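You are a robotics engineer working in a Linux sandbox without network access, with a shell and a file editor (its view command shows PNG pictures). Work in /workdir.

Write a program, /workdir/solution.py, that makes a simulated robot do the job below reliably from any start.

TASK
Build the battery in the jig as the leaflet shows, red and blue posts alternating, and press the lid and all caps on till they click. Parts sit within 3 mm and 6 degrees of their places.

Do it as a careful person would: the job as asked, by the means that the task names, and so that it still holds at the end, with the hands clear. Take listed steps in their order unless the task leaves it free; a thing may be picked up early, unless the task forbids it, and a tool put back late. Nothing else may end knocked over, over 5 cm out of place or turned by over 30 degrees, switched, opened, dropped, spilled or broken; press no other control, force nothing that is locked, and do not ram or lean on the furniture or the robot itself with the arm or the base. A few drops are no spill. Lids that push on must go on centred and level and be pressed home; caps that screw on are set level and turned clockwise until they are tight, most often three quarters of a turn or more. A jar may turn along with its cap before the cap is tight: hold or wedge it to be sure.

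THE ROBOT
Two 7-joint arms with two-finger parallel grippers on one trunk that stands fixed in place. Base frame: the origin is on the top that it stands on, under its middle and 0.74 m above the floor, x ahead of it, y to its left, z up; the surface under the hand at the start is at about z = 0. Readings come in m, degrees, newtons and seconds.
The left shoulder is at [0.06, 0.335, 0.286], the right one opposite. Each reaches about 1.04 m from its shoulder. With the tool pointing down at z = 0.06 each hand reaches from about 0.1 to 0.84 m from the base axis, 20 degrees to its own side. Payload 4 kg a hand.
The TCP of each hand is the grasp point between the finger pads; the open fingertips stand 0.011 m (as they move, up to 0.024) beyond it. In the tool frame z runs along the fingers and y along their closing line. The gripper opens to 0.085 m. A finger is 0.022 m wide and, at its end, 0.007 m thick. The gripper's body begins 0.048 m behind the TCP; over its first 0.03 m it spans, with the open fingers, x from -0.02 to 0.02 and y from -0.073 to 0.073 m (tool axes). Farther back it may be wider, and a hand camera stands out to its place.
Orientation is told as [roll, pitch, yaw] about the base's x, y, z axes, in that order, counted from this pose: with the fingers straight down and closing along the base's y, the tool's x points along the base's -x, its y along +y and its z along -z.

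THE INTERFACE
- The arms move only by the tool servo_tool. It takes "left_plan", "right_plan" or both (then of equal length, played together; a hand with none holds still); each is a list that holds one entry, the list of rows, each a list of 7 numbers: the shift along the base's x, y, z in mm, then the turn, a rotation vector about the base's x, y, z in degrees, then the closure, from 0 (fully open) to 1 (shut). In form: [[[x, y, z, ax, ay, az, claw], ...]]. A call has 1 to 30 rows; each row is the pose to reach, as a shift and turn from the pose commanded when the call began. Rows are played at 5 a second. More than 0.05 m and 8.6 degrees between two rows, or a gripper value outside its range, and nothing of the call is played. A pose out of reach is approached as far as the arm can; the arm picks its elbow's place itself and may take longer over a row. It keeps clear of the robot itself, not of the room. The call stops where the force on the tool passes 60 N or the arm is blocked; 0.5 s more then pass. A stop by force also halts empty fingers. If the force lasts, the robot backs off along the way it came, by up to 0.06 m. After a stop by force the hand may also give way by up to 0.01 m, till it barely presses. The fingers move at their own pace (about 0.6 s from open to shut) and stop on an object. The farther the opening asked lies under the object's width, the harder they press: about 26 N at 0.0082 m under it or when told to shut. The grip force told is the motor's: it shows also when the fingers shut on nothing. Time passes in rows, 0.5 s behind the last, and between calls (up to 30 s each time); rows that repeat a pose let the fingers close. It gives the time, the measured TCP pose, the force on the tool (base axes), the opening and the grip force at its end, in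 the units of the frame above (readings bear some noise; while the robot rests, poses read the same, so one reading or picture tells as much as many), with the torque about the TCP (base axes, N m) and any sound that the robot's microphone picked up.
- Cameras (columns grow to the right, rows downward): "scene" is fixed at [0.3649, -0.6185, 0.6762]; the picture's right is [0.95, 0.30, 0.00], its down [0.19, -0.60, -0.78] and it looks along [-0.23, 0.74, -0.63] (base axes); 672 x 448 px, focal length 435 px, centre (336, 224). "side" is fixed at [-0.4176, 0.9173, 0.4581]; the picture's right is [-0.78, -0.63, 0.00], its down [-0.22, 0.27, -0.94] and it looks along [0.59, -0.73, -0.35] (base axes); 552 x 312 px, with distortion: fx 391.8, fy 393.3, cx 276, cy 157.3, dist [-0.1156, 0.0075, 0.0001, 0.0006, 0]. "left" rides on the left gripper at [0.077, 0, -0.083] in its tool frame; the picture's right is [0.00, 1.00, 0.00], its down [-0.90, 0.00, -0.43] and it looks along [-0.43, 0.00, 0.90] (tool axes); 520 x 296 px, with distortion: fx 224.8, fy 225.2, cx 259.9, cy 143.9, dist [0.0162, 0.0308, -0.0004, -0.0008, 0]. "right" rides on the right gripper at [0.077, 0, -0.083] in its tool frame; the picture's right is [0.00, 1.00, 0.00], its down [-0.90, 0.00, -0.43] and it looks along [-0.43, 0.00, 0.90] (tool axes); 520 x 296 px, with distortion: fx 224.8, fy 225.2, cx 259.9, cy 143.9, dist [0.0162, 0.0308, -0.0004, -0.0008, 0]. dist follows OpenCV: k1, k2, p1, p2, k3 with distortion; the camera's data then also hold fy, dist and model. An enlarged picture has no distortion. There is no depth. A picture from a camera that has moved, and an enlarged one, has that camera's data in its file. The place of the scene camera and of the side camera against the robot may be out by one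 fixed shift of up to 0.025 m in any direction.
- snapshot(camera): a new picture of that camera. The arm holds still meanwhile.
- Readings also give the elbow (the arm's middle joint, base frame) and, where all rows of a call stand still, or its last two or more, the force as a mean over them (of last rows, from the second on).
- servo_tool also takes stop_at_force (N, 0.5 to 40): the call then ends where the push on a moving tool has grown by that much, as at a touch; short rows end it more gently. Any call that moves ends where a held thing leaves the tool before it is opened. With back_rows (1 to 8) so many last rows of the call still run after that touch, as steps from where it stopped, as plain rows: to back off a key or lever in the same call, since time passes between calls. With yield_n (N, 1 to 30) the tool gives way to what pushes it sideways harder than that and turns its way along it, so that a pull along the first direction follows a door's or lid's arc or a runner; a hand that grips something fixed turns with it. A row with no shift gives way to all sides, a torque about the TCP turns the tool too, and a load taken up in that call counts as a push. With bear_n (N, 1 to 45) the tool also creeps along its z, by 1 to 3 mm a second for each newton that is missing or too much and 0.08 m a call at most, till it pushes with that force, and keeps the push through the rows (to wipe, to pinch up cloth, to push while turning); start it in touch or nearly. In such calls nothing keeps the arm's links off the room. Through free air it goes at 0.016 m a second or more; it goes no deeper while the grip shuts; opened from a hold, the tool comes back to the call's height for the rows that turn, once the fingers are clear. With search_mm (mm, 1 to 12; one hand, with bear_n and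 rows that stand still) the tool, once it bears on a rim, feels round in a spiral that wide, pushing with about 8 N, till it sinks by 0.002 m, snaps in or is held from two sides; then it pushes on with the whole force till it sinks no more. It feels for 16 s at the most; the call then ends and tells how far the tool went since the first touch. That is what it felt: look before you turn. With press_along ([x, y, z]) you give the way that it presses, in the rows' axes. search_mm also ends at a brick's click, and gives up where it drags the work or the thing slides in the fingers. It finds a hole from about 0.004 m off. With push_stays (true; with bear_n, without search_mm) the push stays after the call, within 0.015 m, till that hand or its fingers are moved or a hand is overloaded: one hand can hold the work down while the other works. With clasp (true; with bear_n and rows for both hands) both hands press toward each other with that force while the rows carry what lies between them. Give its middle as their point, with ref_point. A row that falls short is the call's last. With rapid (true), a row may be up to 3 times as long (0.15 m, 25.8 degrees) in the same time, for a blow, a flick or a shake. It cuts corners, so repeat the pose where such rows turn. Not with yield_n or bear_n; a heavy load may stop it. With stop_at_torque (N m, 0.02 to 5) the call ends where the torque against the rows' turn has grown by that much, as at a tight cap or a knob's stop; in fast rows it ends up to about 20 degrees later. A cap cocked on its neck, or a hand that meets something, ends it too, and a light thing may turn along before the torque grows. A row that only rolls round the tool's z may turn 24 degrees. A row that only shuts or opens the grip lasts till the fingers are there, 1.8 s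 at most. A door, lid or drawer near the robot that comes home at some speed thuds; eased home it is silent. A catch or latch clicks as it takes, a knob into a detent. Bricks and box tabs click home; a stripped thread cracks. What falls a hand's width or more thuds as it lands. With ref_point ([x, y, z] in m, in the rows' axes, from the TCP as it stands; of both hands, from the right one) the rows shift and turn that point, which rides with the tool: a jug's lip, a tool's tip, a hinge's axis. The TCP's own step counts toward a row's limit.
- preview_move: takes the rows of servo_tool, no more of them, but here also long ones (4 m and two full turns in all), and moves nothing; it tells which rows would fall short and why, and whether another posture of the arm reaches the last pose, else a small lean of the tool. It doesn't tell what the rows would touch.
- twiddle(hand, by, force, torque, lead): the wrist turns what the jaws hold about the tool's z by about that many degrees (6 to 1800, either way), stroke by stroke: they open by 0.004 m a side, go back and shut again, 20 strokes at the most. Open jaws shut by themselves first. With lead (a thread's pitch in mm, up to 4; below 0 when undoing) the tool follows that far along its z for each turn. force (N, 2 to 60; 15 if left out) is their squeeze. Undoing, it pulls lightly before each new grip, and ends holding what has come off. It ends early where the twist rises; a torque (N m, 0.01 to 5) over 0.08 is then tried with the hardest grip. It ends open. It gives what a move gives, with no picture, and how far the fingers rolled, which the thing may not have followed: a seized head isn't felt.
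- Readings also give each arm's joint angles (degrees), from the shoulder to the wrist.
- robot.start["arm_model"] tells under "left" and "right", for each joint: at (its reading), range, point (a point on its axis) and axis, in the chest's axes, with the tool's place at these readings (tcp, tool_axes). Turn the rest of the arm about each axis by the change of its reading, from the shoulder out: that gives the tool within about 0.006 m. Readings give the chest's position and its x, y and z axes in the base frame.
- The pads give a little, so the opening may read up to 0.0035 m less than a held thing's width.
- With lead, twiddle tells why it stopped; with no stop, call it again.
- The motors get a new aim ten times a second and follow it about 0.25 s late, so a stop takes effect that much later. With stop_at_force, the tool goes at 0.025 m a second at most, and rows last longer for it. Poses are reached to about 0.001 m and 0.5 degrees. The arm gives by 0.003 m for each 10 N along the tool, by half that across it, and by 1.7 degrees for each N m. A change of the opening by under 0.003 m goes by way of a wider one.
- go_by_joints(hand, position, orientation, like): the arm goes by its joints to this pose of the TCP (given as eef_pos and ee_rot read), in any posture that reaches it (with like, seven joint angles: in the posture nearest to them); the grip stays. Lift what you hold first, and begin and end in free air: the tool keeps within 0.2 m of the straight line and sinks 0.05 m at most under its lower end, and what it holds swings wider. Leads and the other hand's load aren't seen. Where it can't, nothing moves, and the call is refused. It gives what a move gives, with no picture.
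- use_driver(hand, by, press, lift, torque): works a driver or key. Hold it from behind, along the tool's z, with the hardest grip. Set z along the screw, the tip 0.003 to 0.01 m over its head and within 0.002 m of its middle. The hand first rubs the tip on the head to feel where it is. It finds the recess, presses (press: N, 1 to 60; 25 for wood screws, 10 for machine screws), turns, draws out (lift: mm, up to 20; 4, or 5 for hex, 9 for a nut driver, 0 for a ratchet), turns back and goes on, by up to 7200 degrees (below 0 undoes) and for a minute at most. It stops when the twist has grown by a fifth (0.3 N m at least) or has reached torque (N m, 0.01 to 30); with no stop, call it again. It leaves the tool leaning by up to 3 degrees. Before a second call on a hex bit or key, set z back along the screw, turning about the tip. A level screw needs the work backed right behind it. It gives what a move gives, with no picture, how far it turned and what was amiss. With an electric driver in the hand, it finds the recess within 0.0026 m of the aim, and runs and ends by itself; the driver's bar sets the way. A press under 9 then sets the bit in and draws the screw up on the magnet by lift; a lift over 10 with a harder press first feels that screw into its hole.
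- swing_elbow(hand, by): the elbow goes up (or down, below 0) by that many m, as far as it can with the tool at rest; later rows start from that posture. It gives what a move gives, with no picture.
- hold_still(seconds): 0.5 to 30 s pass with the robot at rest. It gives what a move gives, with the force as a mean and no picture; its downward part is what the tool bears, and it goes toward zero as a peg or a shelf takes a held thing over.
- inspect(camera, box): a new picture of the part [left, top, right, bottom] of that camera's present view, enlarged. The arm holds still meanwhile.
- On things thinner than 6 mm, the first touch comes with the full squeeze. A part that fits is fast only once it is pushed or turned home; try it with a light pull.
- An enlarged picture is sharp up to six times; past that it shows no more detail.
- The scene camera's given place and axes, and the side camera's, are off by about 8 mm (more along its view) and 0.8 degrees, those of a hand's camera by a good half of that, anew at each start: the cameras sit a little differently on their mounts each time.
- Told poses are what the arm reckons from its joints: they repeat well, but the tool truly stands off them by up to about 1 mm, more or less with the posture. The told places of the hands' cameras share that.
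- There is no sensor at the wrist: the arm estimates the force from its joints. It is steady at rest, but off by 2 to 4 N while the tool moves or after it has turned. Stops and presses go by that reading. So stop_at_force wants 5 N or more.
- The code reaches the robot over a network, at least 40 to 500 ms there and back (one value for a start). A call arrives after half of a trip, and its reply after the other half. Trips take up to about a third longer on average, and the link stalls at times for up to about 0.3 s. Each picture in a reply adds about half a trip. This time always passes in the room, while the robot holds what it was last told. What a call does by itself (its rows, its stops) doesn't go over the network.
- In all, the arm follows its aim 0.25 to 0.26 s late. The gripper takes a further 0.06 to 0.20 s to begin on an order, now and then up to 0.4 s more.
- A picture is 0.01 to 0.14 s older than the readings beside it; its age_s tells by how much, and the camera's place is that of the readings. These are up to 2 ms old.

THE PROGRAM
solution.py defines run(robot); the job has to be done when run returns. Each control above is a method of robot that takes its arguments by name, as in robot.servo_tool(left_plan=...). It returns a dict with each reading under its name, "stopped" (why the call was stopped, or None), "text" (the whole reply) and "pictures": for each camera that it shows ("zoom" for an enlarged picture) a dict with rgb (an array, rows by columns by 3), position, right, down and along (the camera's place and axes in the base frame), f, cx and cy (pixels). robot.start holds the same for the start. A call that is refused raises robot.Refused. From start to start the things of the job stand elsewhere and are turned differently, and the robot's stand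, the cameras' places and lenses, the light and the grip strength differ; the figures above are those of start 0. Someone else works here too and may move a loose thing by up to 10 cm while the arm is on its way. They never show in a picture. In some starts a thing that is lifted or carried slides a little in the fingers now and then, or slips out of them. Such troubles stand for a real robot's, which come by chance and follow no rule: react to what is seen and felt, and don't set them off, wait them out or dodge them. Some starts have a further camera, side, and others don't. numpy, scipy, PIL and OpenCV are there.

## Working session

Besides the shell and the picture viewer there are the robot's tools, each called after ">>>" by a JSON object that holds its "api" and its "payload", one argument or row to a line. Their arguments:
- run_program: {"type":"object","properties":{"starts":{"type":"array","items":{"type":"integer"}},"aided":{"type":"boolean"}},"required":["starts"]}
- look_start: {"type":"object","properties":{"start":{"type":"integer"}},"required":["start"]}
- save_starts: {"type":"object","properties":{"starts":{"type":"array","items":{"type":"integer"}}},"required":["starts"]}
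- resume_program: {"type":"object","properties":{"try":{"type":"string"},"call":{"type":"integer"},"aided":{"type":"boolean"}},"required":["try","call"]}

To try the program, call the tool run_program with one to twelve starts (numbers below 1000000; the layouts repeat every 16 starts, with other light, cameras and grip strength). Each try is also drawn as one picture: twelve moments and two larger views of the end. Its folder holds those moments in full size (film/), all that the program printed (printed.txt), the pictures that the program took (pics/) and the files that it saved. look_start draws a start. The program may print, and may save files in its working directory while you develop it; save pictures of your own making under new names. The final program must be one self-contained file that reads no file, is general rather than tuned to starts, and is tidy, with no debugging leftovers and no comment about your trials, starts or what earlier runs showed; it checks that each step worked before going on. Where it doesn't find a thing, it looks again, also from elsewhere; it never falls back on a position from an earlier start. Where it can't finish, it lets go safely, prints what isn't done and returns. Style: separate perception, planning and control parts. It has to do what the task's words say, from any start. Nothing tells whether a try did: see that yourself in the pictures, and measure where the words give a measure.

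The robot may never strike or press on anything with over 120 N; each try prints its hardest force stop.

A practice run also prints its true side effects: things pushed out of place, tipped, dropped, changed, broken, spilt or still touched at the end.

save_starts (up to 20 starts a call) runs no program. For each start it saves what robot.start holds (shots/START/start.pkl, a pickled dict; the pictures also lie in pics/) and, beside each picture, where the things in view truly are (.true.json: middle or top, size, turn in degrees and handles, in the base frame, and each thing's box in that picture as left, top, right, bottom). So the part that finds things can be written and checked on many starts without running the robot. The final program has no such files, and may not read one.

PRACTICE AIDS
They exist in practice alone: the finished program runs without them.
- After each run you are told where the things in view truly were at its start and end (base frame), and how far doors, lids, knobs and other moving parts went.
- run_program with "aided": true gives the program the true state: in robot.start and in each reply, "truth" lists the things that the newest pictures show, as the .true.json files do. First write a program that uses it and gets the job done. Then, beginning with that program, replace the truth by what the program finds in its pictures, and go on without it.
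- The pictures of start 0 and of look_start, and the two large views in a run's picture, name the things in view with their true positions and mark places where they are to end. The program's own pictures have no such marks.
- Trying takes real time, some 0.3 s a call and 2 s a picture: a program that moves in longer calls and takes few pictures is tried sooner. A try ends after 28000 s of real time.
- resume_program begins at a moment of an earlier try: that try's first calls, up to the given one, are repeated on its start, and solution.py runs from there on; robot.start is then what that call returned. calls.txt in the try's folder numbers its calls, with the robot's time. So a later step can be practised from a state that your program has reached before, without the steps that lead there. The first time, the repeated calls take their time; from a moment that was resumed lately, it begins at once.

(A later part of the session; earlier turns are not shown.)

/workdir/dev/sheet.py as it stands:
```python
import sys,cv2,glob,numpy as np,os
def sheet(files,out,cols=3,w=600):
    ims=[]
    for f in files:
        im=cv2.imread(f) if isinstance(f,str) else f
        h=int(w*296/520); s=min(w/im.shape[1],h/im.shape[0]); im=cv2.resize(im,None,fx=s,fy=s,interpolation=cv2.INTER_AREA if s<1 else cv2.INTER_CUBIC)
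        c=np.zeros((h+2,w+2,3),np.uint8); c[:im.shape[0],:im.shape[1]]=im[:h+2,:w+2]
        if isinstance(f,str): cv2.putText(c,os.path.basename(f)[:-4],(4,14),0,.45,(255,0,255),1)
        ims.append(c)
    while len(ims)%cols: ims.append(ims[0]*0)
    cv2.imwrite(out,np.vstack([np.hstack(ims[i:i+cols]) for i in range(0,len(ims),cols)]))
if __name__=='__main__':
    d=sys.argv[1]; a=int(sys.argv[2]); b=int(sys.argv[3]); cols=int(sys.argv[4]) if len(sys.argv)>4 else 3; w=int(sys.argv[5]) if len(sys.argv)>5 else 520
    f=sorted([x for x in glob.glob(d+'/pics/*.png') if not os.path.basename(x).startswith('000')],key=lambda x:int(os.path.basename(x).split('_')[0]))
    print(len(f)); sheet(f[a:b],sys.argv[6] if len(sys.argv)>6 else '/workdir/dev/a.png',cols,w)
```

```bash
cd /workdir && sed -n 70,400p src/b_models.py
```

```text
    name: str
    shape: Shape
    boxes: np.ndarray = None
    count: int = 1
    marks: dict = field(default_factory=dict)
    pinches: list = field(default_factory=list)
    spins: np.ndarray = field(default_factory=lambda: turn('z', [0]))
    rests: list = field(default_factory=list)
    rise: float = 0.0
    press: float = 0.0
    button: tuple = None

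    def __post_init__(self):
        if self.boxes is None:
            self.boxes = together(*[box(*np.c_[solid.vertices.min(0), solid.vertices.max(0)] / MM)
                                    for solid in self.shape.solids])
        self.rests = [moved(rest, -self.lowest(rest) * UP) for rest in self.rests]

    def lowest(self, pose):
        return apply(pose, self.shape.vertices)[:, 2].min()

    @property
    def round(self):
        return len(self.spins) > 4


# In the case's frame the label faces -x and cell 1, at the red mark, lies towards +y.
CELL_Y = (2.5 - np.arange(6)) * 24.6
POST_X = 22.25
RACK_FLOOR, CELL_FLOOR = 6.0, 12.0
COLLAR_TOP = 73.0
LINK_SEAT, LID_SEAT = CELL_FLOOR + COLLAR_TOP + 5, 77.3
VENT_X, STRIP_TOP = 6.0, 38.8
TERMINAL_X, TERMINAL_SEAT = -30.0, 28.8
TERMINAL_Y = {'red': 61.5, 'blue': -61.5}
COARSE, FINE = {'spacing': 3 * MM}, {'spacing': 1.2 * MM}
ALL_ROUND = turn('z', np.arange(0, 360, 15))
FLIPS = np.array([np.eye(4), turn('x', 180), turn('y', 180), turn('z', 180)])

JIG = together(box((-70.5, 70.5), (-102.5, 102.5), (0, 8)),
               *[box((s * 43.4, s * 56), (-60, 60), (0, 25.5)) for s in (-1, 1)],
               *[box((-30, 30), (s * 75.1, s * 87.7), (0, 25.5)) for s in (-1, 1)])

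CASE = Kind(
    'case', Shape([block((-43.4, 43.4), (-75.1, 75.1), (8, 82), tint='green', creases=False, **COARSE)]),
    together(*[box((s * 40.8, s * 43.4), (-75.1, 75.1), (8, 82)) for s in (-1, 1)],
             *[box((-43.4, 43.4), (s * 72.5, s * 75.1), (8, 82)) for s in (-1, 1)],
             *[box((-41, 41), (y + 11, y + 13.6), (8, 80)) for y in CELL_Y[1:]], *JIG),
    marks={'red': (-43.4, 60.5, 62), 'blue': (-43.4, -60.5, 62)})

RACK_SLOT = Kind('rack', Shape([block((-58.5, 58.5), (-30, 30), (0, RACK_FLOOR), **COARSE)]
                               + [block((-38, 38), (s * 10.5, s * 15.5), (6, 16), **COARSE) for s in (-1, 1)]))

LINK_TRAY = Kind('link tray', Shape([block((-124.3, 124.3), (-33.7, 33.7), (0, 6), **COARSE)] + [
    block((-111.7, 111.7), (s * 15.6, s * 21.6), (6, 13.8), **COARSE) for s in (-1, 1)]))

CAP_TRAY = Kind('cap tray', Shape(
    [block((-53, 53), (-97.6, 97.6), (0, 6), **COARSE), block((-40.1, 40.1), (-38.6, 85.9), (6, 17), **COARSE),
     block((-40, 40), (-86.5, -55.8), (6, 16.8), **COARSE)],
    [rim(x, y, 17, 6.3, count=12) for x in (-27.6, 27.6) for y in (-24.5, 23.7, 71.9)]))

SLOPE = turn('y', -60)
LEAFLET = Kind(
    'leaflet',
    Shape([block((1, 310), (-210, 210), (-1, 0), pose=SLOPE, spacing=12 * MM),
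           block((18, 86), (-157.5, -43.5), (0, 0.1), pose=SLOPE, tint='black', creases=False)]),
    np.concatenate([placed(SLOPE, together(box((0, 310), (-210, 210), (-6, 0), 3))),
                    placed(shift(0.19) @ turn('y', -100), together(box((0, 250), (-210, 210), (0, 30), 5)))]),
    marks={'red': (15, -55.5, 26), 'blue': (15, -145, 26)}, rests=[np.eye(4)])

GROUP = Kind(
    'plate group',
    Shape([block((-39, 39), (-9.85, 9.85), (0, 62.5), **COARSE)] + [
        solid for x, tint in ((-POST_X, 'red'), (POST_X, 'blue')) for solid in (
            block((x - 12.15, x + 12.15), (-10.1, 10.1), (63.7, 68.9), bevel=1, tint=tint),
            lathe([(6.55, 68.9), (6.55, COLLAR_TOP)], x, sides=20, tint=tint, creases=False),
            lathe([(4.05, COLLAR_TOP), (4.05, 84.7), (2.55, 87)], x, sides=20, creases=False))]),
    count=6, marks={'red': (-POST_X, 0, 69), 'blue': (POST_X, 0, 69)},
    pinches=[Pinch(level([0, 0, 79.5 * MM], 90), 52.6 * MM, (1, 5.2)),
             Pinch(shift(z=50 * MM), 20.2 * MM, (11, 12), 1), Pinch(level([0, 0, 40 * MM], 90), 78 * MM, (8, 12), 6)],
    rests=[np.eye(4), turn('x', 90), turn('x', -90)], rise=0.076)

LINK = Kind(
    'cell link',
    Shape([block((-20.5, 20.5), (-7.75, 7.75), (-5, 5), tint='yellow', **FINE)],
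          [rim(x, 0, 5 * side, 5.37, side) for x in (-12.3, 12.3) for side in (-1, 1)]),
    count=5, marks={'yellow': (0, 0, 0)},
    pinches=[*[Pinch(shift(x * MM), 15.5 * MM, (9, 5), abs(x) / 5) for x in (0, -11, 11)],
             Pinch(turn('x', 90), 10 * MM, (7, 7.5), 1), Pinch(turn('z', 90), 41 * MM, (7.5, 5), 3)],
    spins=FLIPS, rests=[np.eye(4), turn('x', 90)], rise=0.018)

LID = Kind(
    'lid',
    Shape([block((-47.1, 47.1), (-78.7, 78.7), (0, 26.4), **COARSE),
           block((VENT_X - 13.65, VENT_X + 13.65), (-74.3, 74.3), (26.4, STRIP_TOP), **COARSE)] + [
        solid for tint, y in TERMINAL_Y.items() for solid in (
            lathe([(11, 26.4), (11, TERMINAL_SEAT)], TERMINAL_X, y, tint=tint, creases=False),
            lathe([(5, TERMINAL_SEAT), (5, 37.1), (4, 40)], TERMINAL_X, y, sides=20, creases=False))],
        [rim(VENT_X, y, STRIP_TOP, 6.15) for y in CELL_Y]),
    marks={tint: (TERMINAL_X, y, TERMINAL_SEAT) for tint, y in TERMINAL_Y.items()},
    pinches=[Pinch(level(np.array([VENT_X, 0, 33]) * MM, 90), 27.6 * MM, (10, 5.8))],
    rests=[np.eye(4)], rise=0.012, press=24, button=(-19, 0, 26.4))

VENT_CAP = Kind(
    'vent cap',
    Shape([lathe(profile, tint='yellow', creases=False, **FINE)
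           for profile in ([(4, -11), (5.5, -8.5), (5.5, -1)], [(9, -1), (9, 9.7), (8, 11)])]),
    count=6, marks={'yellow': (0, 0, 2)}, pinches=[Pinch(shift(z=4.5 * MM), 18 * MM, (1.5, 5.2))],
    spins=ALL_ROUND, rests=[np.eye(4), turn('y', 90), turn('y', 180)], rise=0.014, press=14, button=(0, 0, 11))

TERMINAL_CAP = {tint: Kind(
    f'{tint} terminal cap', Shape([lathe([(9.5, -8.5), (9.5, 4.1), (8, 8.5)], tint=tint, **FINE)]),
    marks={tint: (0, 0, 0)}, pinches=[Pinch(shift(z=-1.5 * MM), 19 * MM, (1.5, 5.5))],
    spins=ALL_ROUND, rests=[np.eye(4), turn('y', 90), turn('y', 180)], rise=0.015, press=14, button=(0, 0, 8.5))
    for tint in TERMINAL_Y}

SMALL_PARTS = [LINK, VENT_CAP, *TERMINAL_CAP.values()]
PARTS = [GROUP, LID, *SMALL_PARTS]


@dataclass
class Seat:
    """Where a part belongs, in the frame of the thing that carries it."""

    name: str
    kind: Kind
    base: Kind
    pose: np.ndarray


def leaflet_steps():
    """The seats in the order in which the leaflet fills them."""
    def seat(where, kind, base, position, yaw=0):
        return Seat(f'{kind.name} {where}'.strip(), kind, base, level(np.multiply(position, MM), yaw))

    odd_then_even = (0, 2, 4, 1, 3, 5)
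    return [
        *[seat(f'in cell {k + 1}', GROUP, CASE, (0, CELL_Y[k], CELL_FLOOR), 180 * k) for k in odd_then_even],
        *[seat(f'{k + 1}-{k + 2}', LINK, CASE, (POST_X * (-1) ** k, CELL_Y[k:k + 2].mean(), LINK_SEAT), 90)
          for k in odd_then_even[:-1]],
        seat('', LID, CASE, (0, 0, LID_SEAT)),
        *[seat(f'of cell {k + 1}', VENT_CAP, LID, (VENT_X, y, STRIP_TOP + 1)) for k, y in enumerate(CELL_Y)],
        *[seat('', TERMINAL_CAP[tint], LID, (TERMINAL_X, y, TERMINAL_SEAT + 8.5)) for tint, y in TERMINAL_Y.items()]]


@dataclass(eq=False)
class Thing:
    """A thing where it is believed to be, with the seat that it fills."""

    kind: Kind
    pose: np.ndarray
    seat: Seat = None

    @property
    def middle(self):
        return apply(self.pose, self.kind.shape.middle)

    def boxes(self):
        return placed(self.pose, self.kind.boxes)

    def within(self, place, sideways=3 * MM, upwards=3 * MM, degrees=6):
        own = inverse(place) @ self.pose
        turned = angle_between(own[:3, 2], UP) if self.kind.round else turn_between(own, self.kind.spins).min()
        return norm(own[:2, 3]) < sideways and own[2, 3] < upwards and turned < degrees

    def mark(self, tint):
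        return apply(self.pose, np.multiply(self.kind.marks[tint], MM))


class Bench:
    """All that is known to be on the bench, and the haunts: the places where things of the job have been found."""

    def __init__(self):
        self.things, self.haunts = [], []

    def add(self, kind, pose):
        self.things.append(Thing(kind, pose))
        if kind is not LEAFLET:
            self.haunts.append(pose[:3, 3])
        return self.things[-1]

    def all(self, kind):
        return [thing for thing in self.things if thing.kind is kind]

    def loose(self, *kinds):
        return [thing for thing in self.things if thing.kind in kinds and not thing.seat]

    def lacks(self, kind):
        return len(self.all(kind)) < kind.count

    def place_of(self, seat):
        return self.all(seat.base)[0].pose @ seat.pose

    def empty(self, seats):
        return [seat for seat in seats if not any(thing.seat is seat for thing in self.things)]

    def on_battery(self, part):
        x, y, _ = apply(inverse(self.all(CASE)[0].pose), part.middle) / MM
        return abs(x) < 48 and abs(y) < 80

    def in_sight(self, *without):
        """The things, but for those named and those under the lid."""
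        covered = (GROUP, LINK) if any(lid.seat for lid in self.all(LID)) else ()
        return [thing for thing in self.things if thing not in without and thing.kind not in covered]

    def boxes(self, *without):
        return np.concatenate([MAST] + [thing.boxes() for thing in self.in_sight(*without)])

    def screens(self, thing):
        """The boxes that may hide a thing."""
        return np.concatenate([self.boxes(thing), placed(thing.pose, JIG) if thing.kind is CASE else NOTHING])

    def backdrop(self, kind, *without):
        """The boxes of those pieces of parts that have the colours of a kind."""
        return np.array([piece for part in self.in_sight(*without) if part.kind in PARTS
                         for piece, solid in zip(part.boxes(), part.kind.shape.solids)
                         if solid.tint in kind.marks]).reshape(-1, 5, 4)

    def fence(self):
        """Boxes over whatever else may stand away from the haunts, and for the wall behind the leaflet."""
        if self.lacks(LEAFLET):
            return together(box((250, 900), (-1500, 1500), (0, 300)), box((-500, 900), (-1500, 1500), (0, 120)),
                            box((660, 900), (-1500, 1500), (0, 1500)))
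        wall = bounds(self.all(LEAFLET)[0].boxes())[1][:, 0].max() / MM + 20
        x, y, _ = np.transpose(self.haunts) / MM
        strips = np.arange(-1200, 1200, 100)
        begins = np.where(np.abs(y - strips[:, None] - 50) < 270, x + 220, -500).max(1)
        return np.concatenate([box((begins, 900), (strips, strips + 100), (0, 110)),
                               [box((wall, 1200), (-1500, 1500), (0, 1500))]])
```

```bash
cd /workdir && sed -n 1,235p src/c_perception.py; cat dev/t17.py; cat dev/off.py
```

```text
# ======================================================================================================
# Perception
# ======================================================================================================

HUES = {'yellow': (48, 21), 'red': (2, 16), 'blue': (220, 24), 'green': (122, 32)}
CONTRASTS = {'yellow': (3, 1, -4), 'red': (2, -1, -1), 'blue': (-3, -1, 4), 'green': (-1, 2, -1), 'black': (-1, -1, -1)}
TINTED = 0.35


def tint_of(rgb, tint):
    """How strongly pixels show a colour."""
    hue, saturation, value = np.moveaxis(cv2.cvtColor(rgb, cv2.COLOR_RGB2HSV), -1, 0)
    if tint == 'black':
        return 100 / (value + 70)
    middle, width = HUES[tint]
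    glare = np.maximum(value / 180, 1) ** 2
    return saturation * glare * value / (value + 10) * np.clip((width + 5 - np.abs(wrap(hue - middle))) / 5, 0, 1)


def told_pose(picture):
    u, _, vt = np.linalg.svd(np.c_[picture['right'], picture['down'], picture['along']])
    return frame(picture['position'], u @ vt)


class Camera:
    """A hand's camera. Its mount is the shift and turn, about the TCP, by which it sits off its told place."""

    def __init__(self, picture, tool):
        self.on_tool = inverse(tool) @ told_pose(picture)
        self.focal, self.centre = picture['f'], np.array([picture['cx'], picture['cy']])
        self.size = np.array(picture['rgb'].shape[1::-1])
        self.mount, self.gain = np.zeros(6), np.ones(3)

    def lens(self, tools):
        return tools @ motion(self.mount) @ self.on_tool

    def pixels(self, tools, points):
        """Where the points show from each tool pose, and how far ahead of the lens they are."""
        poses = self.lens(tools)
        local = (points - poses[..., None, :3, 3]) @ poses[..., :3, :3]
        depth = np.maximum(local[..., 2:], MM)
        return local[..., :2] / depth * self.focal + self.centre, depth[..., 0]


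class View:
    """One picture without distortion, with the boxes of the robot as it stood."""

    def __init__(self, picture, camera, tool, robot):
        self.rgb, self.camera, self.tool, self.robot = picture['rgb'], camera, tool, robot
        self.on_tool = inverse(tool) @ told_pose(picture)
        self.focal, self.centre = picture['f'], np.array([picture['cx'], picture['cy']]) - 0.5
        self.size = np.array(self.rgb.shape[1::-1])

    @property
    def pose(self):
        return self.tool @ motion(self.camera.mount) @ self.on_tool

    @property
    def eye(self):
        return self.pose[:3, 3]

    def smooth(self):
        return cv2.GaussianBlur((self.rgb * self.camera.gain).astype(np.float32), (0, 0), 0.8)

    def clear(self):
        """A coarse mask of where the robot does not stand before the bench."""
        columns, rows = np.meshgrid(*[np.arange(2, size + 4, 4.0) for size in self.size])
        rays = self.rays(np.c_[columns.ravel(), rows.ravel()])
        ends = self.eye + rays / np.maximum(-rays[:, 2:] / max(self.eye[2] - 0.015, 0.12), 1)
        return ~blocked(ends, self.eye, self.robot, 3 * MM).any(0).reshape(rows.shape)

    def clear_at(self, pixels):
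        inside = np.clip(pixels, 2, self.size - 3)
        cells = (inside // 4).astype(int)
        return (inside == pixels).all(-1) & self.clear[cells[..., 1], cells[..., 0]]

    def mask(self, tint):
        return (tint_of(self.smooth(), tint) > TINTED).astype(np.uint8)

    def project(self, points):
        local = apply(inverse(self.pose), points)
        return local[..., :2] / np.maximum(local[..., 2:], 1e-6) * self.focal + self.centre

    def rays(self, pixels):
        return unit(np.c_[(pixels - self.centre) / self.focal, np.ones(len(pixels))] @ self.pose[:3, :3].T)

    def colours(self, points):
        return cv2.remap(self.smooth(), self.project(points).astype(np.float32), None, cv2.INTER_LINEAR)

    def pixel_size(self, point):
        return norm(point - self.eye) / self.focal

    def shows(self, points, boxes, margin=2):
        """Which points lie in the picture with neither the robot nor one of the boxes before them."""
        pixels = self.project(points)
        shown = ((pixels > margin) & (pixels < self.size - 1 - margin)).all(-1)
        if shown.any():
            boxes, points = np.concatenate([boxes, self.robot]), points[shown]
            middle = points.mean(0)
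            boxes = boxes[blocked(middle, self.eye, boxes, norm(points - middle).max() + 2 * MM)[:, 0]]
            shown[shown] = ~blocked(points, self.eye, boxes).any(0)
        return shown


# ---- Fitting a shape to the edges in pictures ---------------------------------------------------------

def match_edges(shape, pose, view, boxes, reach, backdrop=NOTHING):
    """The shape's visible edge points, their outward directions, and how far out the picture has each edge.

    That offset is nan where no edge is within reach. Coloured edges do not show before the backdrop's boxes.
    """
    points, outward, tints = shape.edges(apply(inverse(pose), view.eye))
    points, outward = apply(pose, points), outward @ pose[:3, :3].T
    pixel = view.pixel_size(apply(pose, shape.middle))
    reach = max(reach, 2 * pixel)
    step = max(pixel / 2, reach / 24)
    shown = view.shows(points, boxes, reach / pixel + 4)
    shown &= (tints == '') | ~blocked(points + 0.5 * MM * outward, 3 * points - 2 * view.eye, backdrop).any(0)
    points, outward, tints = points[shown], outward[shown], tints[shown]
    if not len(points):
        return points, outward, np.zeros(0)
    offsets = np.arange(-round(reach / step) - 5, round(reach / step) + 6) * step
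    line = points[:, None] + offsets[:, None] * outward[:, None]
    along = np.cross(outward, unit(view.eye - points))[:, None] * 3 * step
    profile = (view.colours(line - along) + view.colours(line) + view.colours(line + along)) / 3
    offsets, fall = offsets[5:-5], profile[:, 4:-6] - profile[:, 6:-4]
    slope, score = norm(fall), np.ones(fall.shape[:2])
    for tint in set(tints) - {''}:
        strength = tint_of(profile[tints == tint], tint)
        slope[tints == tint] = np.maximum(fall[tints == tint] @ unit(CONTRASTS[tint]), 0)
        score[tints == tint] = 1.5 * np.clip((strength[:, :-10] - strength[:, 10:]) / 0.3, 0, 1)
    score *= slope / (slope + 6 + 0.06 * profile[:, 5:-5].mean(-1))
    score[:, 1:-1] *= (slope[:, 1:-1] >= slope[:, 2:]) & (slope[:, 1:-1] > slope[:, :-2])
    score[:, [0, -1]] = 0
    rows, best = np.arange(len(points)), (score * np.exp(-(offsets / reach) ** 2))[:, 1:-1].argmax(1) + 1
    before, peak, after = slope[rows, best - 1], slope[rows, best], slope[rows, best + 1]
    found = offsets[best] + step / 2 * (before - after) / np.minimum(before + after - 2 * peak, -1e-6)
    return points, outward, np.where(score[rows, best] > 0.25, found, np.nan)


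def spread(*values):
    """How far a fit may move: along x, y and z in mm, then about them in degrees."""
    return np.r_[np.multiply(values[:3], MM), np.radians(values[3:])]


ANY_WAY = spread(10, 10, 10, 20, 20, 20)
ON_BENCH = spread(30, 30, 0.5, 0.05, 0.05, 20)


@dataclass
class Fit:
    pose: np.ndarray
    support: float


def fit(shape, pose, views, boxes, reach, freedom=ANY_WAY, about=None, cameras=(), backdrop=NOTHING):
    """Moves a pose till the shape's edges lie on those in the views; support is the share that then do.

    The freedom is told in the frame `about`. Each view may shift a little, as the arm's readings do, and the
    cameras named may turn on their mounts.
    """
    about = frame(apply(pose, shape.middle)) if about is None else about
    pixels = [view.pixel_size(about[:3, 3]) for view in views]
    play = [np.full(3, 0.2 * MM + 2e-3 * norm(view.eye - about[:3, 3])) for view in views]
    if len(views) == 1:
        play[0][:] = 1e-6
    prior = np.concatenate([freedom, *play, np.full(3 * len(cameras), np.radians(0.6))]) ** -2.0
    state = np.concatenate([np.zeros(6 + 3 * len(views))] + [camera.mount[3:] for camera in cameras])
    mounts = {camera: slice(len(state) - 3 * k - 3, len(state) - 3 * k) for k, camera in enumerate(cameras[::-1])}
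    start, support = pose, 0.0
    for reach in np.geomspace(reach, 0.6 * MM, 2 + int(1.7 * np.log2(reach / MM + 1))):
        slopes, misses, scales, weights, looked = [], [], [], [], 0
        for k, view in enumerate(views):
            own = slice(6 + 3 * k, 9 + 3 * k)
            points, outward, miss = match_edges(shape, moved(pose, state[own]), view, boxes, reach, backdrop)
            looked += len(miss)
            found = np.isfinite(miss)
            points, outward = points[found], outward[found]
            slope = np.zeros((len(points), len(state)))
            slope[:, :6], slope[:, own] = edge_slopes(points, outward, about), outward
            if view.camera in mounts:
                slope[:, mounts[view.camera]] = -edge_slopes(points, outward, view.tool)[:, 3:]
            slopes.append(slope)
            misses.append(miss[found])
            scales.append(np.full(len(points), max(reach / 3, 0.8 * pixels[k])))
            weights.append(np.full(len(points), 100 / max(len(miss), 100)))
        slope, miss, scale, weight = map(np.concatenate, (slopes, misses, scales, weights))
        change = np.zeros(len(state))
        for slackness in (3, 2, 1.5, 1, 1):
            weighted = slope.T * weight / scale ** 2 / (1 + ((miss - slope @ change) / scale / slackness) ** 2) ** 2
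            change = np.linalg.solve(weighted @ slope + np.diag(prior), weighted @ miss - prior * state)
        state += change
        pose = about @ motion(state) @ inverse(about) @ start
        for camera, own in mounts.items():
            camera.mount[3:] = state[own]
        met = np.abs(miss - slope @ change) < np.maximum(1.5 * scale, 0.55 * MM / len(views))
        support = met.sum() / max(looked, min(12 * len(views), 30))
    return Fit(pose, support)


def edge_slopes(points, outward, about):
    """How fast edge points move outward for shifts and turns in the given frame."""
    return np.c_[outward @ about[:3, :3], np.cross(points - about[:3, 3], outward) @ about[:3, :3]]


def best_fit(shape, poses, views, boxes, reach, keep=3, backdrop=NOTHING, **options):
    """The best of the fits that begin at the most promising of the poses."""
    def promise(pose):
        misses = np.concatenate([match_edges(shape, pose, view, boxes, reach, backdrop)[2] for view in views])
        return np.nansum(np.exp(-(2 * misses / reach) ** 2)) / max(len(misses), 30)

    poses = sorted(poses, key=promise)[-keep:] if len(poses) > keep else poses
    return max((fit(shape, pose, views, boxes, reach, backdrop=backdrop, **options) for pose in poses),
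               key=lambda found: found.support)


def balance_colours(views):
    """Sets a camera's gains so that the bench and the floor, which fill most of its wide views, are grey."""
    pixels = np.concatenate([view.rgb[::4, ::4].reshape(-1, 3) for view in views]).astype(float)
    views[0].camera.gain = 175 / np.median(pixels[pixels.sum(1) > np.median(pixels.sum(1))], axis=0)


def mount_by_fingers(views, width):
    """Shifts a camera on its mount till the open fingers, the same in all its wide views, are where they show."""
    view = copy.copy(views[0])
    view.camera.mount = np.zeros(6)
    view.rgb, view.robot = np.percentile([other.rgb for other in views], 70, axis=0), NOTHING
    tried = np.array(list(itertools.product(range(-20, 21, 5), range(-20, 21, 5), (-12, 0, 12)))) * MM
    found = best_fit(pads(width), moved(view.tool, tried @ view.pose[:3, :3].T), [view], NOTHING, 5 * MM,
                     freedom=spread(20, 20, 20, 0.01, 0.01, 0.01), about=view.tool)
    view.camera.mount[:3] = -(inverse(view.tool) @ found.pose)[:3, 3]
    return found.support

import sys; sys.path.insert(0,'dev')
from off import *
for run in sys.argv[1:]:
    V,pilot,bench=loaded(run,('case','leaflet','lid','plate group')); W=[v for v in V.values() if v.wide and v.n<60]
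    bench.things=bench.things[:9]
    l=[l for l in open(f'runs/{run}/log.txt') if ' calibrate [' in l][0]
    for a,m in zip(pilot.arms,eval(l[l.index('['):l.rindex(']')+1].replace('array','np.array'))): a.camera.mount=m*1e-3
    for kind in (LINK_TRAY,CAP_TRAY):
        ps=Overhead(W).places(kind.shape,bench.boxes()); ps=distinct(ps,3,lambda a,b: distance(a.pose,b.pose)<.02)
        fs=[fit(kind.shape,p.pose,W,bench.boxes(),6*MM,ON_BENCH) for p in ps]
        print(run[4:],kind.name[:4],*[f'| {(p.pose[:2,3]*1e3).round()} {p.support:.2f} {f.support:.2f}' for p,f in zip(ps,fs)],flush=True)
        bench.add(kind,fs[0].pose)
# offline helpers on top of the final modules
import sys,os,pickle,time,glob,json
sys.path.insert(0,'/workdir/dev')
for _f in sorted(glob.glob('/workdir/src/*.py')): exec(compile(open(_f).read(),_f,'exec'))
from sheet import sheet
np.set_printoptions(precision=4,suppress=True,linewidth=170)
NONE=np.zeros((0,5,4))
def old_views(run):
    ps=pickle.load(open(f'/workdir/runs/{run}/pics.pkl','rb')); cams={}; out=[]
    for p in ps:
        if p['cam'] not in('left','right'): continue
        tool=p['tool'] if 'tool' in p else frame(p['read'][p['cam']+'_eef_pos'],Rotation.from_euler('xyz',p['read'][p['cam']+'_ee_rot'],degrees=True).as_matrix()@np.diag([-1.,1,-1]))
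        w=p['read'][p['cam']+'_grip_width'] if 'read' in p else .085
        c=cams.setdefault(p['cam'],Camera(p,tool)); v=View(p,c,tool,placed(tool,hand_boxes(w,0.)[:6])); v.tag=p['tag']; v.tool=tool; v.width=w; out.append(v)
    return out,cams
def overlay(v,items,scale=2,boxes=NONE):
    im=cv2.resize(v.rgb[...,::-1],None,fx=scale,fy=scale,interpolation=cv2.INTER_CUBIC)
    for sh,T in items:
        P,O,m=match_edges(sh,T,v,boxes,.6*MM); px=v.pixel_size(T[:3,3])
        for p,k in zip(v.project(P),m):
            cv2.circle(im,tuple(np.round(((p+.5)*scale-.5)*8).astype(int)),9,(255,255,0) if abs(k)<max(.3*MM,1.2*px) else (255,0,255),-1,cv2.LINE_AA,3)
    return im
def records(run):
    out=[]
    with open(f'/workdir/runs/{run}/rec.pkl','rb') as f:
        while True:
            try: out.append(pickle.load(f))
            except Exception: return out
def decode(r): return dict(r,pictures={k:dict(p,rgb=cv2.imdecode(p['rgb'],1)) for k,p in r['pictures'].items()})
class Replay:
    class Refused(Exception): pass
    def __init__(s,run): s.rec=records(run); s.start=decode(s.rec[0][2]); s.i=0
    def __getattr__(s,name):
        def call(**kw):
            s.i+=1; n,k,r=s.rec[s.i]; assert n==name,(s.i,n,name)
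            if 'refused' in r: raise s.Refused(r['refused'])
            return decode(r)
        return call
def rec_views(run):
    """all views of a run, with the logged mounts"""
    rp=Replay(run); bench=Bench(); pilot=Pilot(rp,bench); vs=[]
    for i,(n,kw,r) in enumerate(rp.rec):
        if 'left_eef_pos' in r:
            for a in pilot.arms: a.read(r)
        if n=='inspect':
            a=pilot.arms[kw['camera']=='right']
            v=View(decode(r)['pictures']['zoom'],a.camera,a.tool,np.concatenate([a.body(len(FINGERS)),pilot.other(a).body()])); v.n=i; v.tool=a.tool; v.width=a.width; v.wide=kw['box'][2]-kw['box'][0]>=519; vs.append(v)
    for l in open(f'/workdir/runs/{run}/log.txt'):
        if ' calibrate [' in l:
            for a,m in zip(pilot.arms,eval(l[l.index('['):l.rindex(']')+1].replace('array','np.array'))): a.camera.mount=m*1e-3
    return vs,pilot,bench
def _p(T): return f"[{T[0,3]*1e3:.1f} {T[1,3]*1e3:.1f} {T[2,3]*1e3:.1f} yaw {heading(T):.2f} tilt {angle_between(T[:3,2],UP):.1f}]"
def calibrated(run):
    """views of an old survey run, calibrated (cached)"""
    vs,pilot,bench=rec_views(run); cams=[a.camera for a in pilot.arms]; fn=f'/workdir/runs/{run}/cal.pkl'
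    for c in cams: balance_colours([v for v in vs if v.wide and v.camera is c][:9])
    if not os.path.exists(fn):
        W=[v for v in vs if v.wide]
        for c in cams: c.mount=np.zeros(6); mount_by_fingers([v for v in W if v.camera is c],W[0].width)
        f=find_case(W)
        for reach in (0.008,0.003): f=fit(CASE.shape,level(f.pose[:3,3]*[1,1,0],heading(f.pose)),vs,np.concatenate([MAST,placed(f.pose,CASE.boxes[-5:])]),reach,ON_BENCH,cameras=cams)
        pickle.dump((f.pose,[c.mount for c in cams]),open(fn,'wb'))
    pose,ms=pickle.load(open(fn,'rb'))
    for c,m in zip(cams,ms): c.mount=m
    bench.add(CASE,pose); return vs,pilot,bench
def tri(obs):
    A=np.zeros((3,3));b=np.zeros(3)
    for v,uv in obs:
        d=v.rays(np.array([uv],float))[0];M=np.eye(3)-np.outer(d,d);A+=M;b+=M@v.eye
    X=np.linalg.solve(A,b); return X,[round(float(norm(v.project(X)-uv)),1) for v,uv in obs]
KINDS={k.name:k for k in [CASE,RACK_SLOT,LINK_TRAY,CAP_TRAY,LEAFLET]+PARTS}
def loaded(run,fixed=('case','rack','link tray','cap tray','leaflet','lid','plate group')):
    import re
    vs,pilot,bench=rec_views(run)
    for a in pilot.arms: balance_colours([v for v in vs if v.wide and v.camera is a.camera][:9])
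    for a in re.findall(r' add (.*?) \[(\S+) (\S+) (\S+) yaw (\S+) tilt (\S+)\]',open(f'/workdir/runs/{run}/log.txt').read()):
        if a[0] in fixed: bench.add(KINDS[a[0]],level(np.array(a[1:4],float)*1e-3,float(a[4])))
    if run.startswith('012'):
        fn=f'/workdir/runs/{run}/cal.pkl'; case=bench.all(CASE)[0]
        if not os.path.exists(fn):
            R=records(run)
            for a in pilot.arms: mount_by_fingers([v for v in vs if v.wide and v.camera is a.camera][:9],vs[0].width)
            Scout(pilot,bench).calibrate(case,[v for v in vs if R[v.n][1]['box'][2]-R[v.n][1]['box'][0]>190]); print(_p(case.pose))
            pickle.dump((case.pose,[a.camera.mount for a in pilot.arms]),open(fn,'wb'))
        case.pose,ms=pickle.load(open(fn,'rb'))
        for a,m in zip(pilot.arms,ms): a.camera.mount=m
    return {v.n:v for v in vs},pilot,bench
def crop(im,v,point,r=130,scale=2):
    c=np.clip(v.project(point)*scale,[r*1.75,r],np.array(im.shape[1::-1])-[r*1.75,r]).astype(int); w=int(r*1.75)
    im=im[c[1]-r:c[1]+r,c[0]-w:c[0]+w].copy(); cv2.putText(im,str(v.n),(4,20),0,.7,(255,0,255),2); return im
def pickles(run,name):
    out=[]
    with open(f'/workdir/runs/{run}/{name}.pkl','rb') as f:
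        while True:
            try: out.append(pickle.load(f))
            except Exception: return out
def state_at(run,n):
    """pilot, bench and seat as they stood at the last checkpoint up to call n"""
    st=[s for s in pickles(run,'states') if s['n']<=n][-1]; rp=Replay(run); b=Bench(); pilot=Pilot(rp,b)
    b.things=[Thing(KINDS[t[0]],*t[1:]) for t in st['things']]; b.haunts=st.get('haunts') or [t[1][:3,3] for t in pickles(run,'states')[0]['things'] if t[0]!='leaflet']
    r=[r for _,_,r in rp.rec[:st['n']+1] if 'left_eef_pos' in r][-1]
    for a,(cam,sh,a.opening,k,a.hold,a.shunned) in zip(pilot.arms,st['arms']):
        vars(a.camera).update(cam); a.load=None if k is None else b.things[k]; a.read(r)
    return pilot,b,[s for s in leaflet_steps() if s.name==st['seat']][0]
def refits(run):
    V,pilot,_=loaded(run)
    for n,i,held,things,a,k,r in pickles(run,'fits'):
        b=Bench(); b.things=[Thing(KINDS[t[0]],*t[1:]) for t in things]; yield V[n],b,b.things[i],held,a,k,r
def marks(v,b,th,pose,tag=''):
    P,_,m=match_edges(th.kind.shape,pose,v,b.screens(th),.6*MM,b.backdrop(th.kind,th)); im=v.rgb[...,::-1].copy()
    for p,k in zip(v.project(P),m): cv2.circle(im,tuple(np.round(p).astype(int)),1,(255,255,0) if abs(k)<max(.55*MM,1.2*v.pixel_size(th.middle)) else (255,0,255),-1)
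    cv2.putText(im,f'{tag} {v.n}',(4,20),0,.6,(255,0,255),2); return im
```

```bash
cd /workdir && cat src/d_planning.py
```

```text
# ======================================================================================================
# Planning
# ======================================================================================================

class Chain:
    """One arm with its elbow at the top. A posture lists azimuth, shoulder, elbow, twist, bend and roll."""

    UPPER, FORE, HAND = 0.4208, 0.3143, 0.3095
    LOW = np.array([-165, 2, 15, -120, 12, -184])
    HIGH = np.array([165, 115, 142, 120, 112, 184])
    PACE = np.array([30, 30, 40, 45, 45, 45])

    def __init__(self, shoulder):
        self.shoulder = shoulder
        self.outward = np.sign(shoulder[1])
        self.column = placed(frame(shoulder * [1, 1, 0]), COLUMN)
        lattice = self.hovering(*np.array(list(itertools.product(
            range(-112, 113, 14), (0.22, 0.32, 0.42, 0.52, 0.62), (0.16, 0.25, 0.35), (0, 25), range(-150, 151, 60)))).T)
        self.viewpoints = lattice[self.slack(self.posture(lattice)) > 10]

    def hovering(self, azimuth, radius, height, lean=0.0, roll=0.0):
        """Tool poses round the arm's base; without a roll the camera is on the outer side."""
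        return (frame(self.shoulder * [1, 1, 0]) @ turn('z', azimuth) @ shift(radius, 0, height)
                @ turn('z', roll) @ turn('x', 180) @ turn('y', lean))

    def parked(self, roll=0.0):
        return self.hovering(60 * self.outward, 0.46, 0.35, roll=roll)

    def posture(self, tool, near_roll=0.0):
        wrist = tool[..., :3, 3] - self.HAND * tool[..., :3, 2] - self.shoulder
        fold = (norm(wrist) ** 2 - self.UPPER ** 2 - self.FORE ** 2) / (2 * self.UPPER * self.FORE)
        elbow = np.arccos(np.clip(fold, -1, 1))
        shoulder = (np.arctan2(norm(wrist[..., :2]), wrist[..., 2])
                    - np.arctan2(self.FORE * np.sin(elbow), self.UPPER + self.FORE * np.cos(elbow)))
        azimuth = np.arctan2(wrist[..., 1], wrist[..., 0])
        hand = turn('y', -np.degrees(shoulder + elbow)) @ turn('z', -np.degrees(azimuth)) @ tool
        twist = np.arctan2(hand[..., 1, 2], hand[..., 0, 2])
        bend = np.arccos(np.clip(hand[..., 2, 2], -1, 1))
        roll = np.radians(near_roll + wrap(np.degrees(np.arctan2(-hand[..., 2, 1], hand[..., 2, 0])) - near_roll))
        return np.degrees(np.stack([azimuth, shoulder, elbow, twist, bend, roll], -1))

    def forward(self, posture):
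        """The elbow's place and the tool's pose."""
        azimuth, shoulder, elbow, twist, bend, roll = np.moveaxis(posture, -1, 0)
        upper = frame(self.shoulder) @ turn('z', azimuth) @ turn('y', shoulder) @ shift(z=self.UPPER)
        fore = upper @ turn('y', elbow) @ shift(z=self.FORE)
        tool = fore @ turn('z', twist) @ turn('y', bend) @ shift(z=self.HAND) @ turn('z', roll + 180)
        return upper[..., :3, 3], tool

    def slack(self, posture):
        return np.minimum(posture - self.LOW, self.HIGH - posture).min(-1)

    def seconds(self, a, b):
        return norm((a - b) / self.PACE)

    def links(self, elbow, tool):
        wrist = tool[..., :3, 3] - self.HAND * tool[..., :3, 2]
        return together(rod(self.shoulder, elbow, 0.06), rod(elbow, wrist, 0.052))

    def body(self, tool, hand, elbow=None):
        elbow = self.forward(self.posture(tool))[0] if elbow is None else elbow
        return np.concatenate([self.column, self.links(elbow, tool), placed(tool, hand)])


class Space:
    """The room that one arm has among the obstacles, with its posture and the poses at which it has failed."""

    ROOMY = 0.035
    CRUISE = 0.07

    def __init__(self, chain, obstacles, now, shunned):
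        self.chain, self.obstacles, self.now, self.shunned = chain, obstacles, now, shunned

    def clearance(self, tools, hand, far, slack=0.0):
        """How far the arm keeps from everything at each tool pose; below zero where it cannot be."""
        postures = self.chain.posture(tools)
        hand = placed(tools, hand)
        links = self.chain.links(self.chain.forward(postures)[0], tools)
        least = np.where(self.chain.slack(postures) > slack, bounds(hand)[0][..., 2].min(1), -1.0)
        able = least > 0
        least[able] = np.minimum(gaps(hand[able], np.concatenate([self.obstacles, self.chain.column]), far),
                                 gaps(links[able], self.obstacles, far))
        return least

    def shunning(self, tools):
        """How often the arm has failed near each tool pose."""
        failed = np.reshape(self.shunned, (-1, 1, 4, 4))
        return ((distance(tools, failed) < 0.08) & (turn_between(tools, failed) < 20)).sum(0)

    def leg(self, a, b, step):
        return self.chain.forward(np.linspace(a, b, int(np.abs(b - a).max() / step) + 3))[1]

    def leg_cost(self, a, b, hand, allowed):
        tools = self.leg(a, b, 2.0)[1:-1]
        clear = self.clearance(tools, hand, self.ROOMY, -np.inf)
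        if clear.min() < allowed:
            return np.inf
        low = np.minimum(bounds(placed(tools, hand))[0][..., 2].min(1) / self.CRUISE, 1)
        return 0.2 + self.chain.seconds(a, b) * (1 + np.mean(25 * (1 - clear / self.ROOMY) ** 2 + 8 * (1 - low)))

    def waypoints(self, posture):
        """Postures over one end of a way, and high ones all round the arm's base."""
        chain, end = self.chain, self.chain.forward(posture)[1]
        away = unit((end[:3, 3] - chain.shoulder) * [1, 1, 0])
        poses = [moved(end, up * UP + out * away)
                 for up in (0.0, 0.04, 0.09, 0.16, 0.26) for out in (-0.07, 0.0, 0.07) if up or out]
        poses += [end @ shift(z=-back) for back in (0.05, 0.11, 0.17)]
        for radius, height in ((0.32, 0.2), (0.38, 0.36)):
            poses += list(chain.hovering(np.arange(-100, 101, 25), radius, height, roll=-posture[5]))
        postures = chain.posture(np.array(poses), posture[5])
        return postures[chain.slack(postures) > min(chain.slack(posture) - 3, 0)]

    def route(self, goal, hand):
        """Closely spaced tool poses along a clear way, or None."""
        ends = [self.now, self.chain.posture(goal)]
        nodes = np.concatenate([ends, *map(self.waypoints, ends)])
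        clear = self.clearance(self.chain.forward(nodes)[1], hand, self.ROOMY, -np.inf)
        allowed = np.clip(clear[:2].min() - MM, -0.02, 0)
        nodes = nodes[(clear > 0) | (np.arange(len(nodes)) < 2)]
        costs = 0.2 + self.chain.seconds(nodes[:, None], nodes[None])
        known = set()
        while True:
            total, towards = dijkstra(costs, indices=1, return_predecessors=True)
            if not np.isfinite(total[0]):
                return None
            legs = [(0, towards[0])]
            while legs[-1][1] != 1:
                legs.append((legs[-1][1], towards[legs[-1][1]]))
            if known.issuperset(legs):
                return np.concatenate([self.leg(nodes[a], nodes[b], 0.5) for a, b in legs])
            for a, b in set(legs) - known:
                costs[a, b] = costs[b, a] = self.leg_cost(nodes[a], nodes[b], hand, allowed)
                known |= {(a, b), (b, a)}


# ---- Where to look from -------------------------------------------------------------------------------

@dataclass(eq=False)
class Target:
    """A place that is to be seen from several sides; a camera that is named is to be turned well between views."""

    point: np.ndarray
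    radius: float
    wanted: int = 3
    camera: Camera = None
    views: list = field(default_factory=list)

    def worth(self, camera, lenses):
        sight = lenses[:, :3, 3] - self.point
        novelty = np.full(len(lenses), float(self.camera in (None, camera)))
        for view in self.views:
            novelty = np.minimum(novelty, turn_between(lenses, view.pose) / 110 if self.camera
                                 else angle_between(sight, view.eye - self.point) / 35)
        return (novelty > 0.45) * (angle_between(sight, UP) < 55) * (novelty * np.minimum(0.33 / norm(sight), 1)) ** 2


def best_viewpoint(space, camera, targets, boxes):
    """The value and the tool pose of the arm's best next view, and the targets that it shows."""
    chain, points = space.chain, np.array([target.point for target in targets])
    tools, lenses = chain.viewpoints, camera.lens(chain.viewpoints)
    pixels, depth = camera.pixels(tools, points)
    margin = (np.array([target.radius for target in targets]) * 0.8 * camera.focal / depth)[..., None]
    gains = np.stack([target.worth(camera, lenses) for target in targets], 1)
    gains *= space.shunning(tools)[:, None] == 0
    gains *= ((pixels > margin) & (pixels < camera.size * [1, 0.72] - margin)).all(-1)
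    efforts = 4 + chain.seconds(chain.posture(tools), space.now)
    probes = (points[:, None] + np.array([[0, 0, 8], [7, 0, 4], [-7, 0, 4], [0, 7, 4], [0, -7, 4]]) * MM).reshape(-1, 3)
    best = (0.0, None, [])
    for tried, k in enumerate(np.argsort(-gains.sum(1) / efforts)):
        if gains[k].sum() / efforts[k] <= best[0] * (1 + tried / 200):
            break
        hiding = np.concatenate([boxes, chain.body(tools[k], FINGERS)])
        share = 1 - blocked(probes, lenses[k, :3, 3], hiding).any(0).reshape(len(points), -1).mean(1)
        gain = gains[k] * (share > 0.7) * share ** 5
        if gain.sum() / efforts[k] > best[0] and space.clearance(tools[[k]], OPEN_HAND, 0.03)[0] > 0.02:
            best = (gain.sum() / efforts[k], tools[k], [t for t, g in zip(targets, gain) if g > 0.3 * gain.max()])
    return best


# ---- How to hold a part, and where to take it ---------------------------------------------------------

BACK = shift(z=-0.05)
HOVER, LEAST_LIFT = 0.02, 0.008
SPARES = np.array([6, 4.5, 3, 1.5]) * MM


@dataclass
class Grips:
    """Ways to hold a part: the tool's poses in the part's frame, with the fingers' widths and the costs."""

    poses: np.ndarray
    widths: np.ndarray
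    costs: np.ndarray = 0.0


@functools.cache
def grips_for(kind, step=15):
    """The grips that put enough of the pads on a part and keep the rest of the hand off it."""
    lean, flip, side, depth = np.array(list(itertools.product(
        range(-180, 180, step), [0] if len(kind.spins) > 1 else [0, 180], (0, -4, 4, -8, 8), (-1, 1, 3.5, 8)))).T
    found = []
    for pinch in kind.pinches:
        tip = fingertip(pinch.width)
        tools = turn('y', 180 + lean) @ turn('z', flip) @ shift(side * MM, 0, depth * MM - tip)
        patch = np.mgrid[-1:1:9j, 0:1, -1:1:15j].reshape(3, -1).T * [pinch.patch[0], 0, pinch.patch[1]] * MM
        x, _, z = ((patch - tools[:, None, :3, 3]) @ tools[:, :3, :3]).T
        covered = ((np.abs(x) < 10 * MM) & (z < tip - 0.5 * MM)).mean(0)
        tools = pinch.pose @ tools
        hands = placed(tools @ shift(z=1.5 * MM), hand_boxes(pinch.width + 5 * MM, 0.0))
        good = (covered > 0.3) & (gaps(hands, kind.boxes, MM) > 0)
        costs = pinch.cost - 4 * np.log(covered + 1e-9) + 0.05 * np.abs(side)
        found.append((tools[good], np.full(good.sum(), pinch.width), costs[good]))
    return Grips(*map(np.concatenate, zip(*found)))


def pokes(point, leans):
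    """The ways to set the shut fingertips down on a point."""
    yaw, lean, roll = np.array(list(itertools.product(range(0, 360, 15), leans, range(0, 360, 90)))).T
    tools = turn('z', yaw) @ turn('x', 180 + lean) @ turn('z', roll)
    touching = np.sign(-tools[:, 2, :3].round(3)) * [8 * MM, 7 * MM, fingertip(0)]
    return Grips(moved(tools @ frame(-touching), point + MM * UP), np.zeros(len(tools)), lean / 5)


def finger_spare(space, tool, width):
    """How far the fingers can open on each side of a part."""
    clear = space.clearance(np.array([tool] * len(SPARES)), hand_boxes(width, SPARES), 1.5 * MM)
    return SPARES[np.argmax(clear > clear[-1] - 0.2 * MM)]


def needed_lift(kind, pose):
    return LEAST_LIFT if kind.lowest(pose) < MM else kind.rise + HOVER


def free_lift(space, tool, hand, part):
    """How far the hand is to take a part straight up."""
    lifts = np.linspace(needed_lift(part.kind, part.pose), part.kind.rise + HOVER, 6)
    clear = space.clearance(moved(tool, lifts[:, None] * UP), hand, 6 * MM)
    return lifts[np.argmin(np.r_[clear > clear[0] - 0.5 * MM, False]) - 1]


def rate(space, kind, pose, grips):
    """For each grip the cost of taking or leaving a part at a pose, and the tool's best pose for that."""
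    chain, every = space.chain, pose @ kind.spins[:, None] @ grips.poses
    spin, grip = np.nonzero(every[..., 2, 2] < -0.2)
    for retreat, lift in ((np.eye(4), 0), (BACK, 0), (np.eye(4), needed_lift(kind, pose))):
        free = space.clearance(moved(every[spin, grip] @ retreat, lift * UP),
                               hand_boxes(grips.widths, SPARES[-1])[grip], 0.1 * MM) > 0
        spin, grip = spin[free], grip[free]
    tools, wide = every[spin, grip], hand_boxes(grips.widths, SPARES[1])[grip]
    postures, hands = chain.posture(tools), placed(tools, wide)
    overhang = norm((apply(pose, kind.shape.middle) - (tools @ shift(z=0.02))[:, :3, 3])[:, :2])
    costs = np.full(every.shape[:2], np.inf)
    costs[spin, grip] = (
        1.2 * (angle_between(tools[:, :3, 2], -UP) / 45) ** 2
        + (angle_between(tools[:, :3, 2] - 0.6 * tools[:, :3, 0], -UP) / 65) ** 4
        + 3 * np.maximum(1 - chain.slack(postures) / 12, 0) ** 2
        + 0.08 * chain.seconds(postures, space.now)
        + 2.5 * (gaps(hands[:, :len(FINGERS)], space.obstacles, 0.1 * MM) < 0)
        + 2 * (1 - gaps(hands[:, len(FINGERS):], space.obstacles, 0.008) / 0.008)
        + 5 * (1 - gaps(hands, chain.column, 0.015) / 0.015) ** 2
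        + 300 * np.maximum(overhang - 0.015, 0)
        + 4 * space.shunning(tools))
    return costs.min(0), every[costs.argmin(0), np.arange(len(grips.poses))]


def roomy_places(kind, bench, spaces):
    """Places of the bench where a part can be set down, by either arm or both."""
    known = np.array(bench.haunts)
    x, y = np.mgrid[0.1:0.5:0.02, known[:, 1].min():known[:, 1].max():0.02].reshape(2, -1)
    points = np.c_[x, y, 0 * x]
    obstacles = np.concatenate([spaces[0].obstacles, spaces[0].chain.column])
    funnel = together(rod(points, points + 0.03 * UP, 0.0), rod(points + 0.13 * UP, points + 0.2 * UP, 0.06))
    room = np.minimum(gaps(funnel[:, :1], obstacles, 0.07), gaps(funnel[:, 1:], obstacles, 0.07))
    awkward = np.array([np.maximum(np.abs(norm((points - space.chain.shoulder)[:, :2]) - 0.4) - 0.08, 0) ** 2
                        for space in spaces])
    best = {np.argmax(room - cost) for cost in (*awkward, awkward.max(0))}
    return [points[k] for k in sorted(best) if room[k] > kind.shape.radius / 2]


def resting_poses(kind, bench, spaces):
    """The poses in which a part can be set down for a new grip."""
    poses = np.array([level(point + 4 * MM * UP, yaw) @ rest
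                      for point in roomy_places(kind, bench, spaces) for rest in kind.rests
                      for yaw in ([0] if kind.round and abs(rest[2, 2]) > 0.9 else range(0, 360, 45))]).reshape(-1, 4, 4)
    return poses[gaps(placed(poses, kind.boxes), spaces[0].obstacles, 4 * MM) > 3 * MM]


@dataclass
class Move:
    """One arm's next visit: the tool's pose there, and the fingers' width on the part."""

    cost: float
    arm: int = None
    tool: np.ndarray = None
    width: float = None
    part: Thing = None


def best_move(spaces, part, grips, onward=lambda space, grips: 0.0):
    """The cheapest grip on a part as it lies, given what the grips of an arm will cost from then on."""
    moves = [Move(np.inf)]
    for arm, space in enumerate(spaces):
        costs, tools = rate(space, part.kind, part.pose, grips)
        able = np.isfinite(costs)
        if able.any():
            costs, widths = (costs + grips.costs)[able], grips.widths[able]
            costs += onward(space, Grips(grips.poses[able], widths))
            moves.append(Move(costs.min(), arm, tools[able][costs.argmin()], widths[costs.argmin()], part))
    return min(moves, key=lambda move: move.cost)


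def best_press(spaces, part):
    """The cheapest way to press a part home."""
    return best_move(spaces, part, pokes(np.multiply(part.kind.button, MM), (0, 10, 20)))


def best_drag(spaces, part):
    """The cheapest way to slide a part towards the open under a fingertip: the move, and the shift."""
    slides, obstacles = 0.035 * ALL_ROUND[:, :3, 0], np.concatenate([spaces[0].obstacles, spaces[0].chain.column])
    free = np.all([gaps(placed(moved(part.pose, share * slides + 2 * MM * UP), part.kind.boxes), obstacles, MM) > -MM
                   for share in (0.3, 0.6, 1)], axis=0)
    ends = part.middle + slides
    room = sum(gaps(together(rod(ends + up * UP, ends + (up + MM) * UP, 0.0)), obstacles, 0.04 + up / 2)
               for up in (0, 0.04, 0.1))
    top = np.r_[part.middle[:2], 2 * part.middle[2] - part.kind.lowest(part.pose)]
    for ahead, slide in itertools.product((0, 4 * MM, 8 * MM), slides[free][np.argsort(-room[free])][:8]):
        ways, moves = pokes(top + ahead * unit(slide), range(0, 61, 6)), []
        for arm, space in enumerate(spaces):
            able = space.shunning(ways.poses) == 0
            for retreat, share in itertools.product((np.eye(4), BACK), (0, 1)):
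                able[able] = space.clearance(moved(ways.poses[able] @ retreat, share * slide), SHUT_HAND, MM) > 0
            seconds = space.chain.seconds(space.chain.posture(ways.poses), space.now)
            costs = np.where(able, ways.costs + seconds, np.inf)
            moves.append(Move(costs.min(), arm, ways.poses[costs.argmin()], 0.0, part))
        if (move := min(moves, key=lambda move: move.cost)).cost < np.inf:
            return move, slide
    return Move(np.inf), None


class Ways:
    """The cheapest ways to bring parts of a kind to the first of some poses, if need be by way of the others."""

    NEW_GRIP = 3.0

    def __init__(self, kind, poses, spaces):
        self.kind, self.poses, self.remaining = kind, poses, np.zeros(1)
        if len(poses) > 1:
            grips = grips_for(kind)
            tables = np.array([[rate(space, kind, pose, grips)[0] for space in spaces] for pose in poses])
            carries = np.array([(table + tables + grips.costs).min((1, 2)) for table in tables])
            self.remaining = dijkstra(carries + self.NEW_GRIP, indices=0)

    def onward(self, space, grips):
        return np.min([rate(space, self.kind, pose, grips)[0] + remaining
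                       for pose, remaining in zip(self.poses, self.remaining) if np.isfinite(remaining)], axis=0)

    def places(self, space, hold, width):
        """For a held part and each pose: the cost of leaving it there, the pose's number, and the tool's pose."""
        grip = Grips(inverse(hold)[None], np.array([width]))
        offers = []
        for k, pose in enumerate(self.poses):
            (cost,), (tool,) = rate(space, self.kind, moved(pose, 2 * MM * UP), grip)
            offers.append((cost + self.remaining[k], k, moved(tool, -2 * MM * UP)))
        return offers
```

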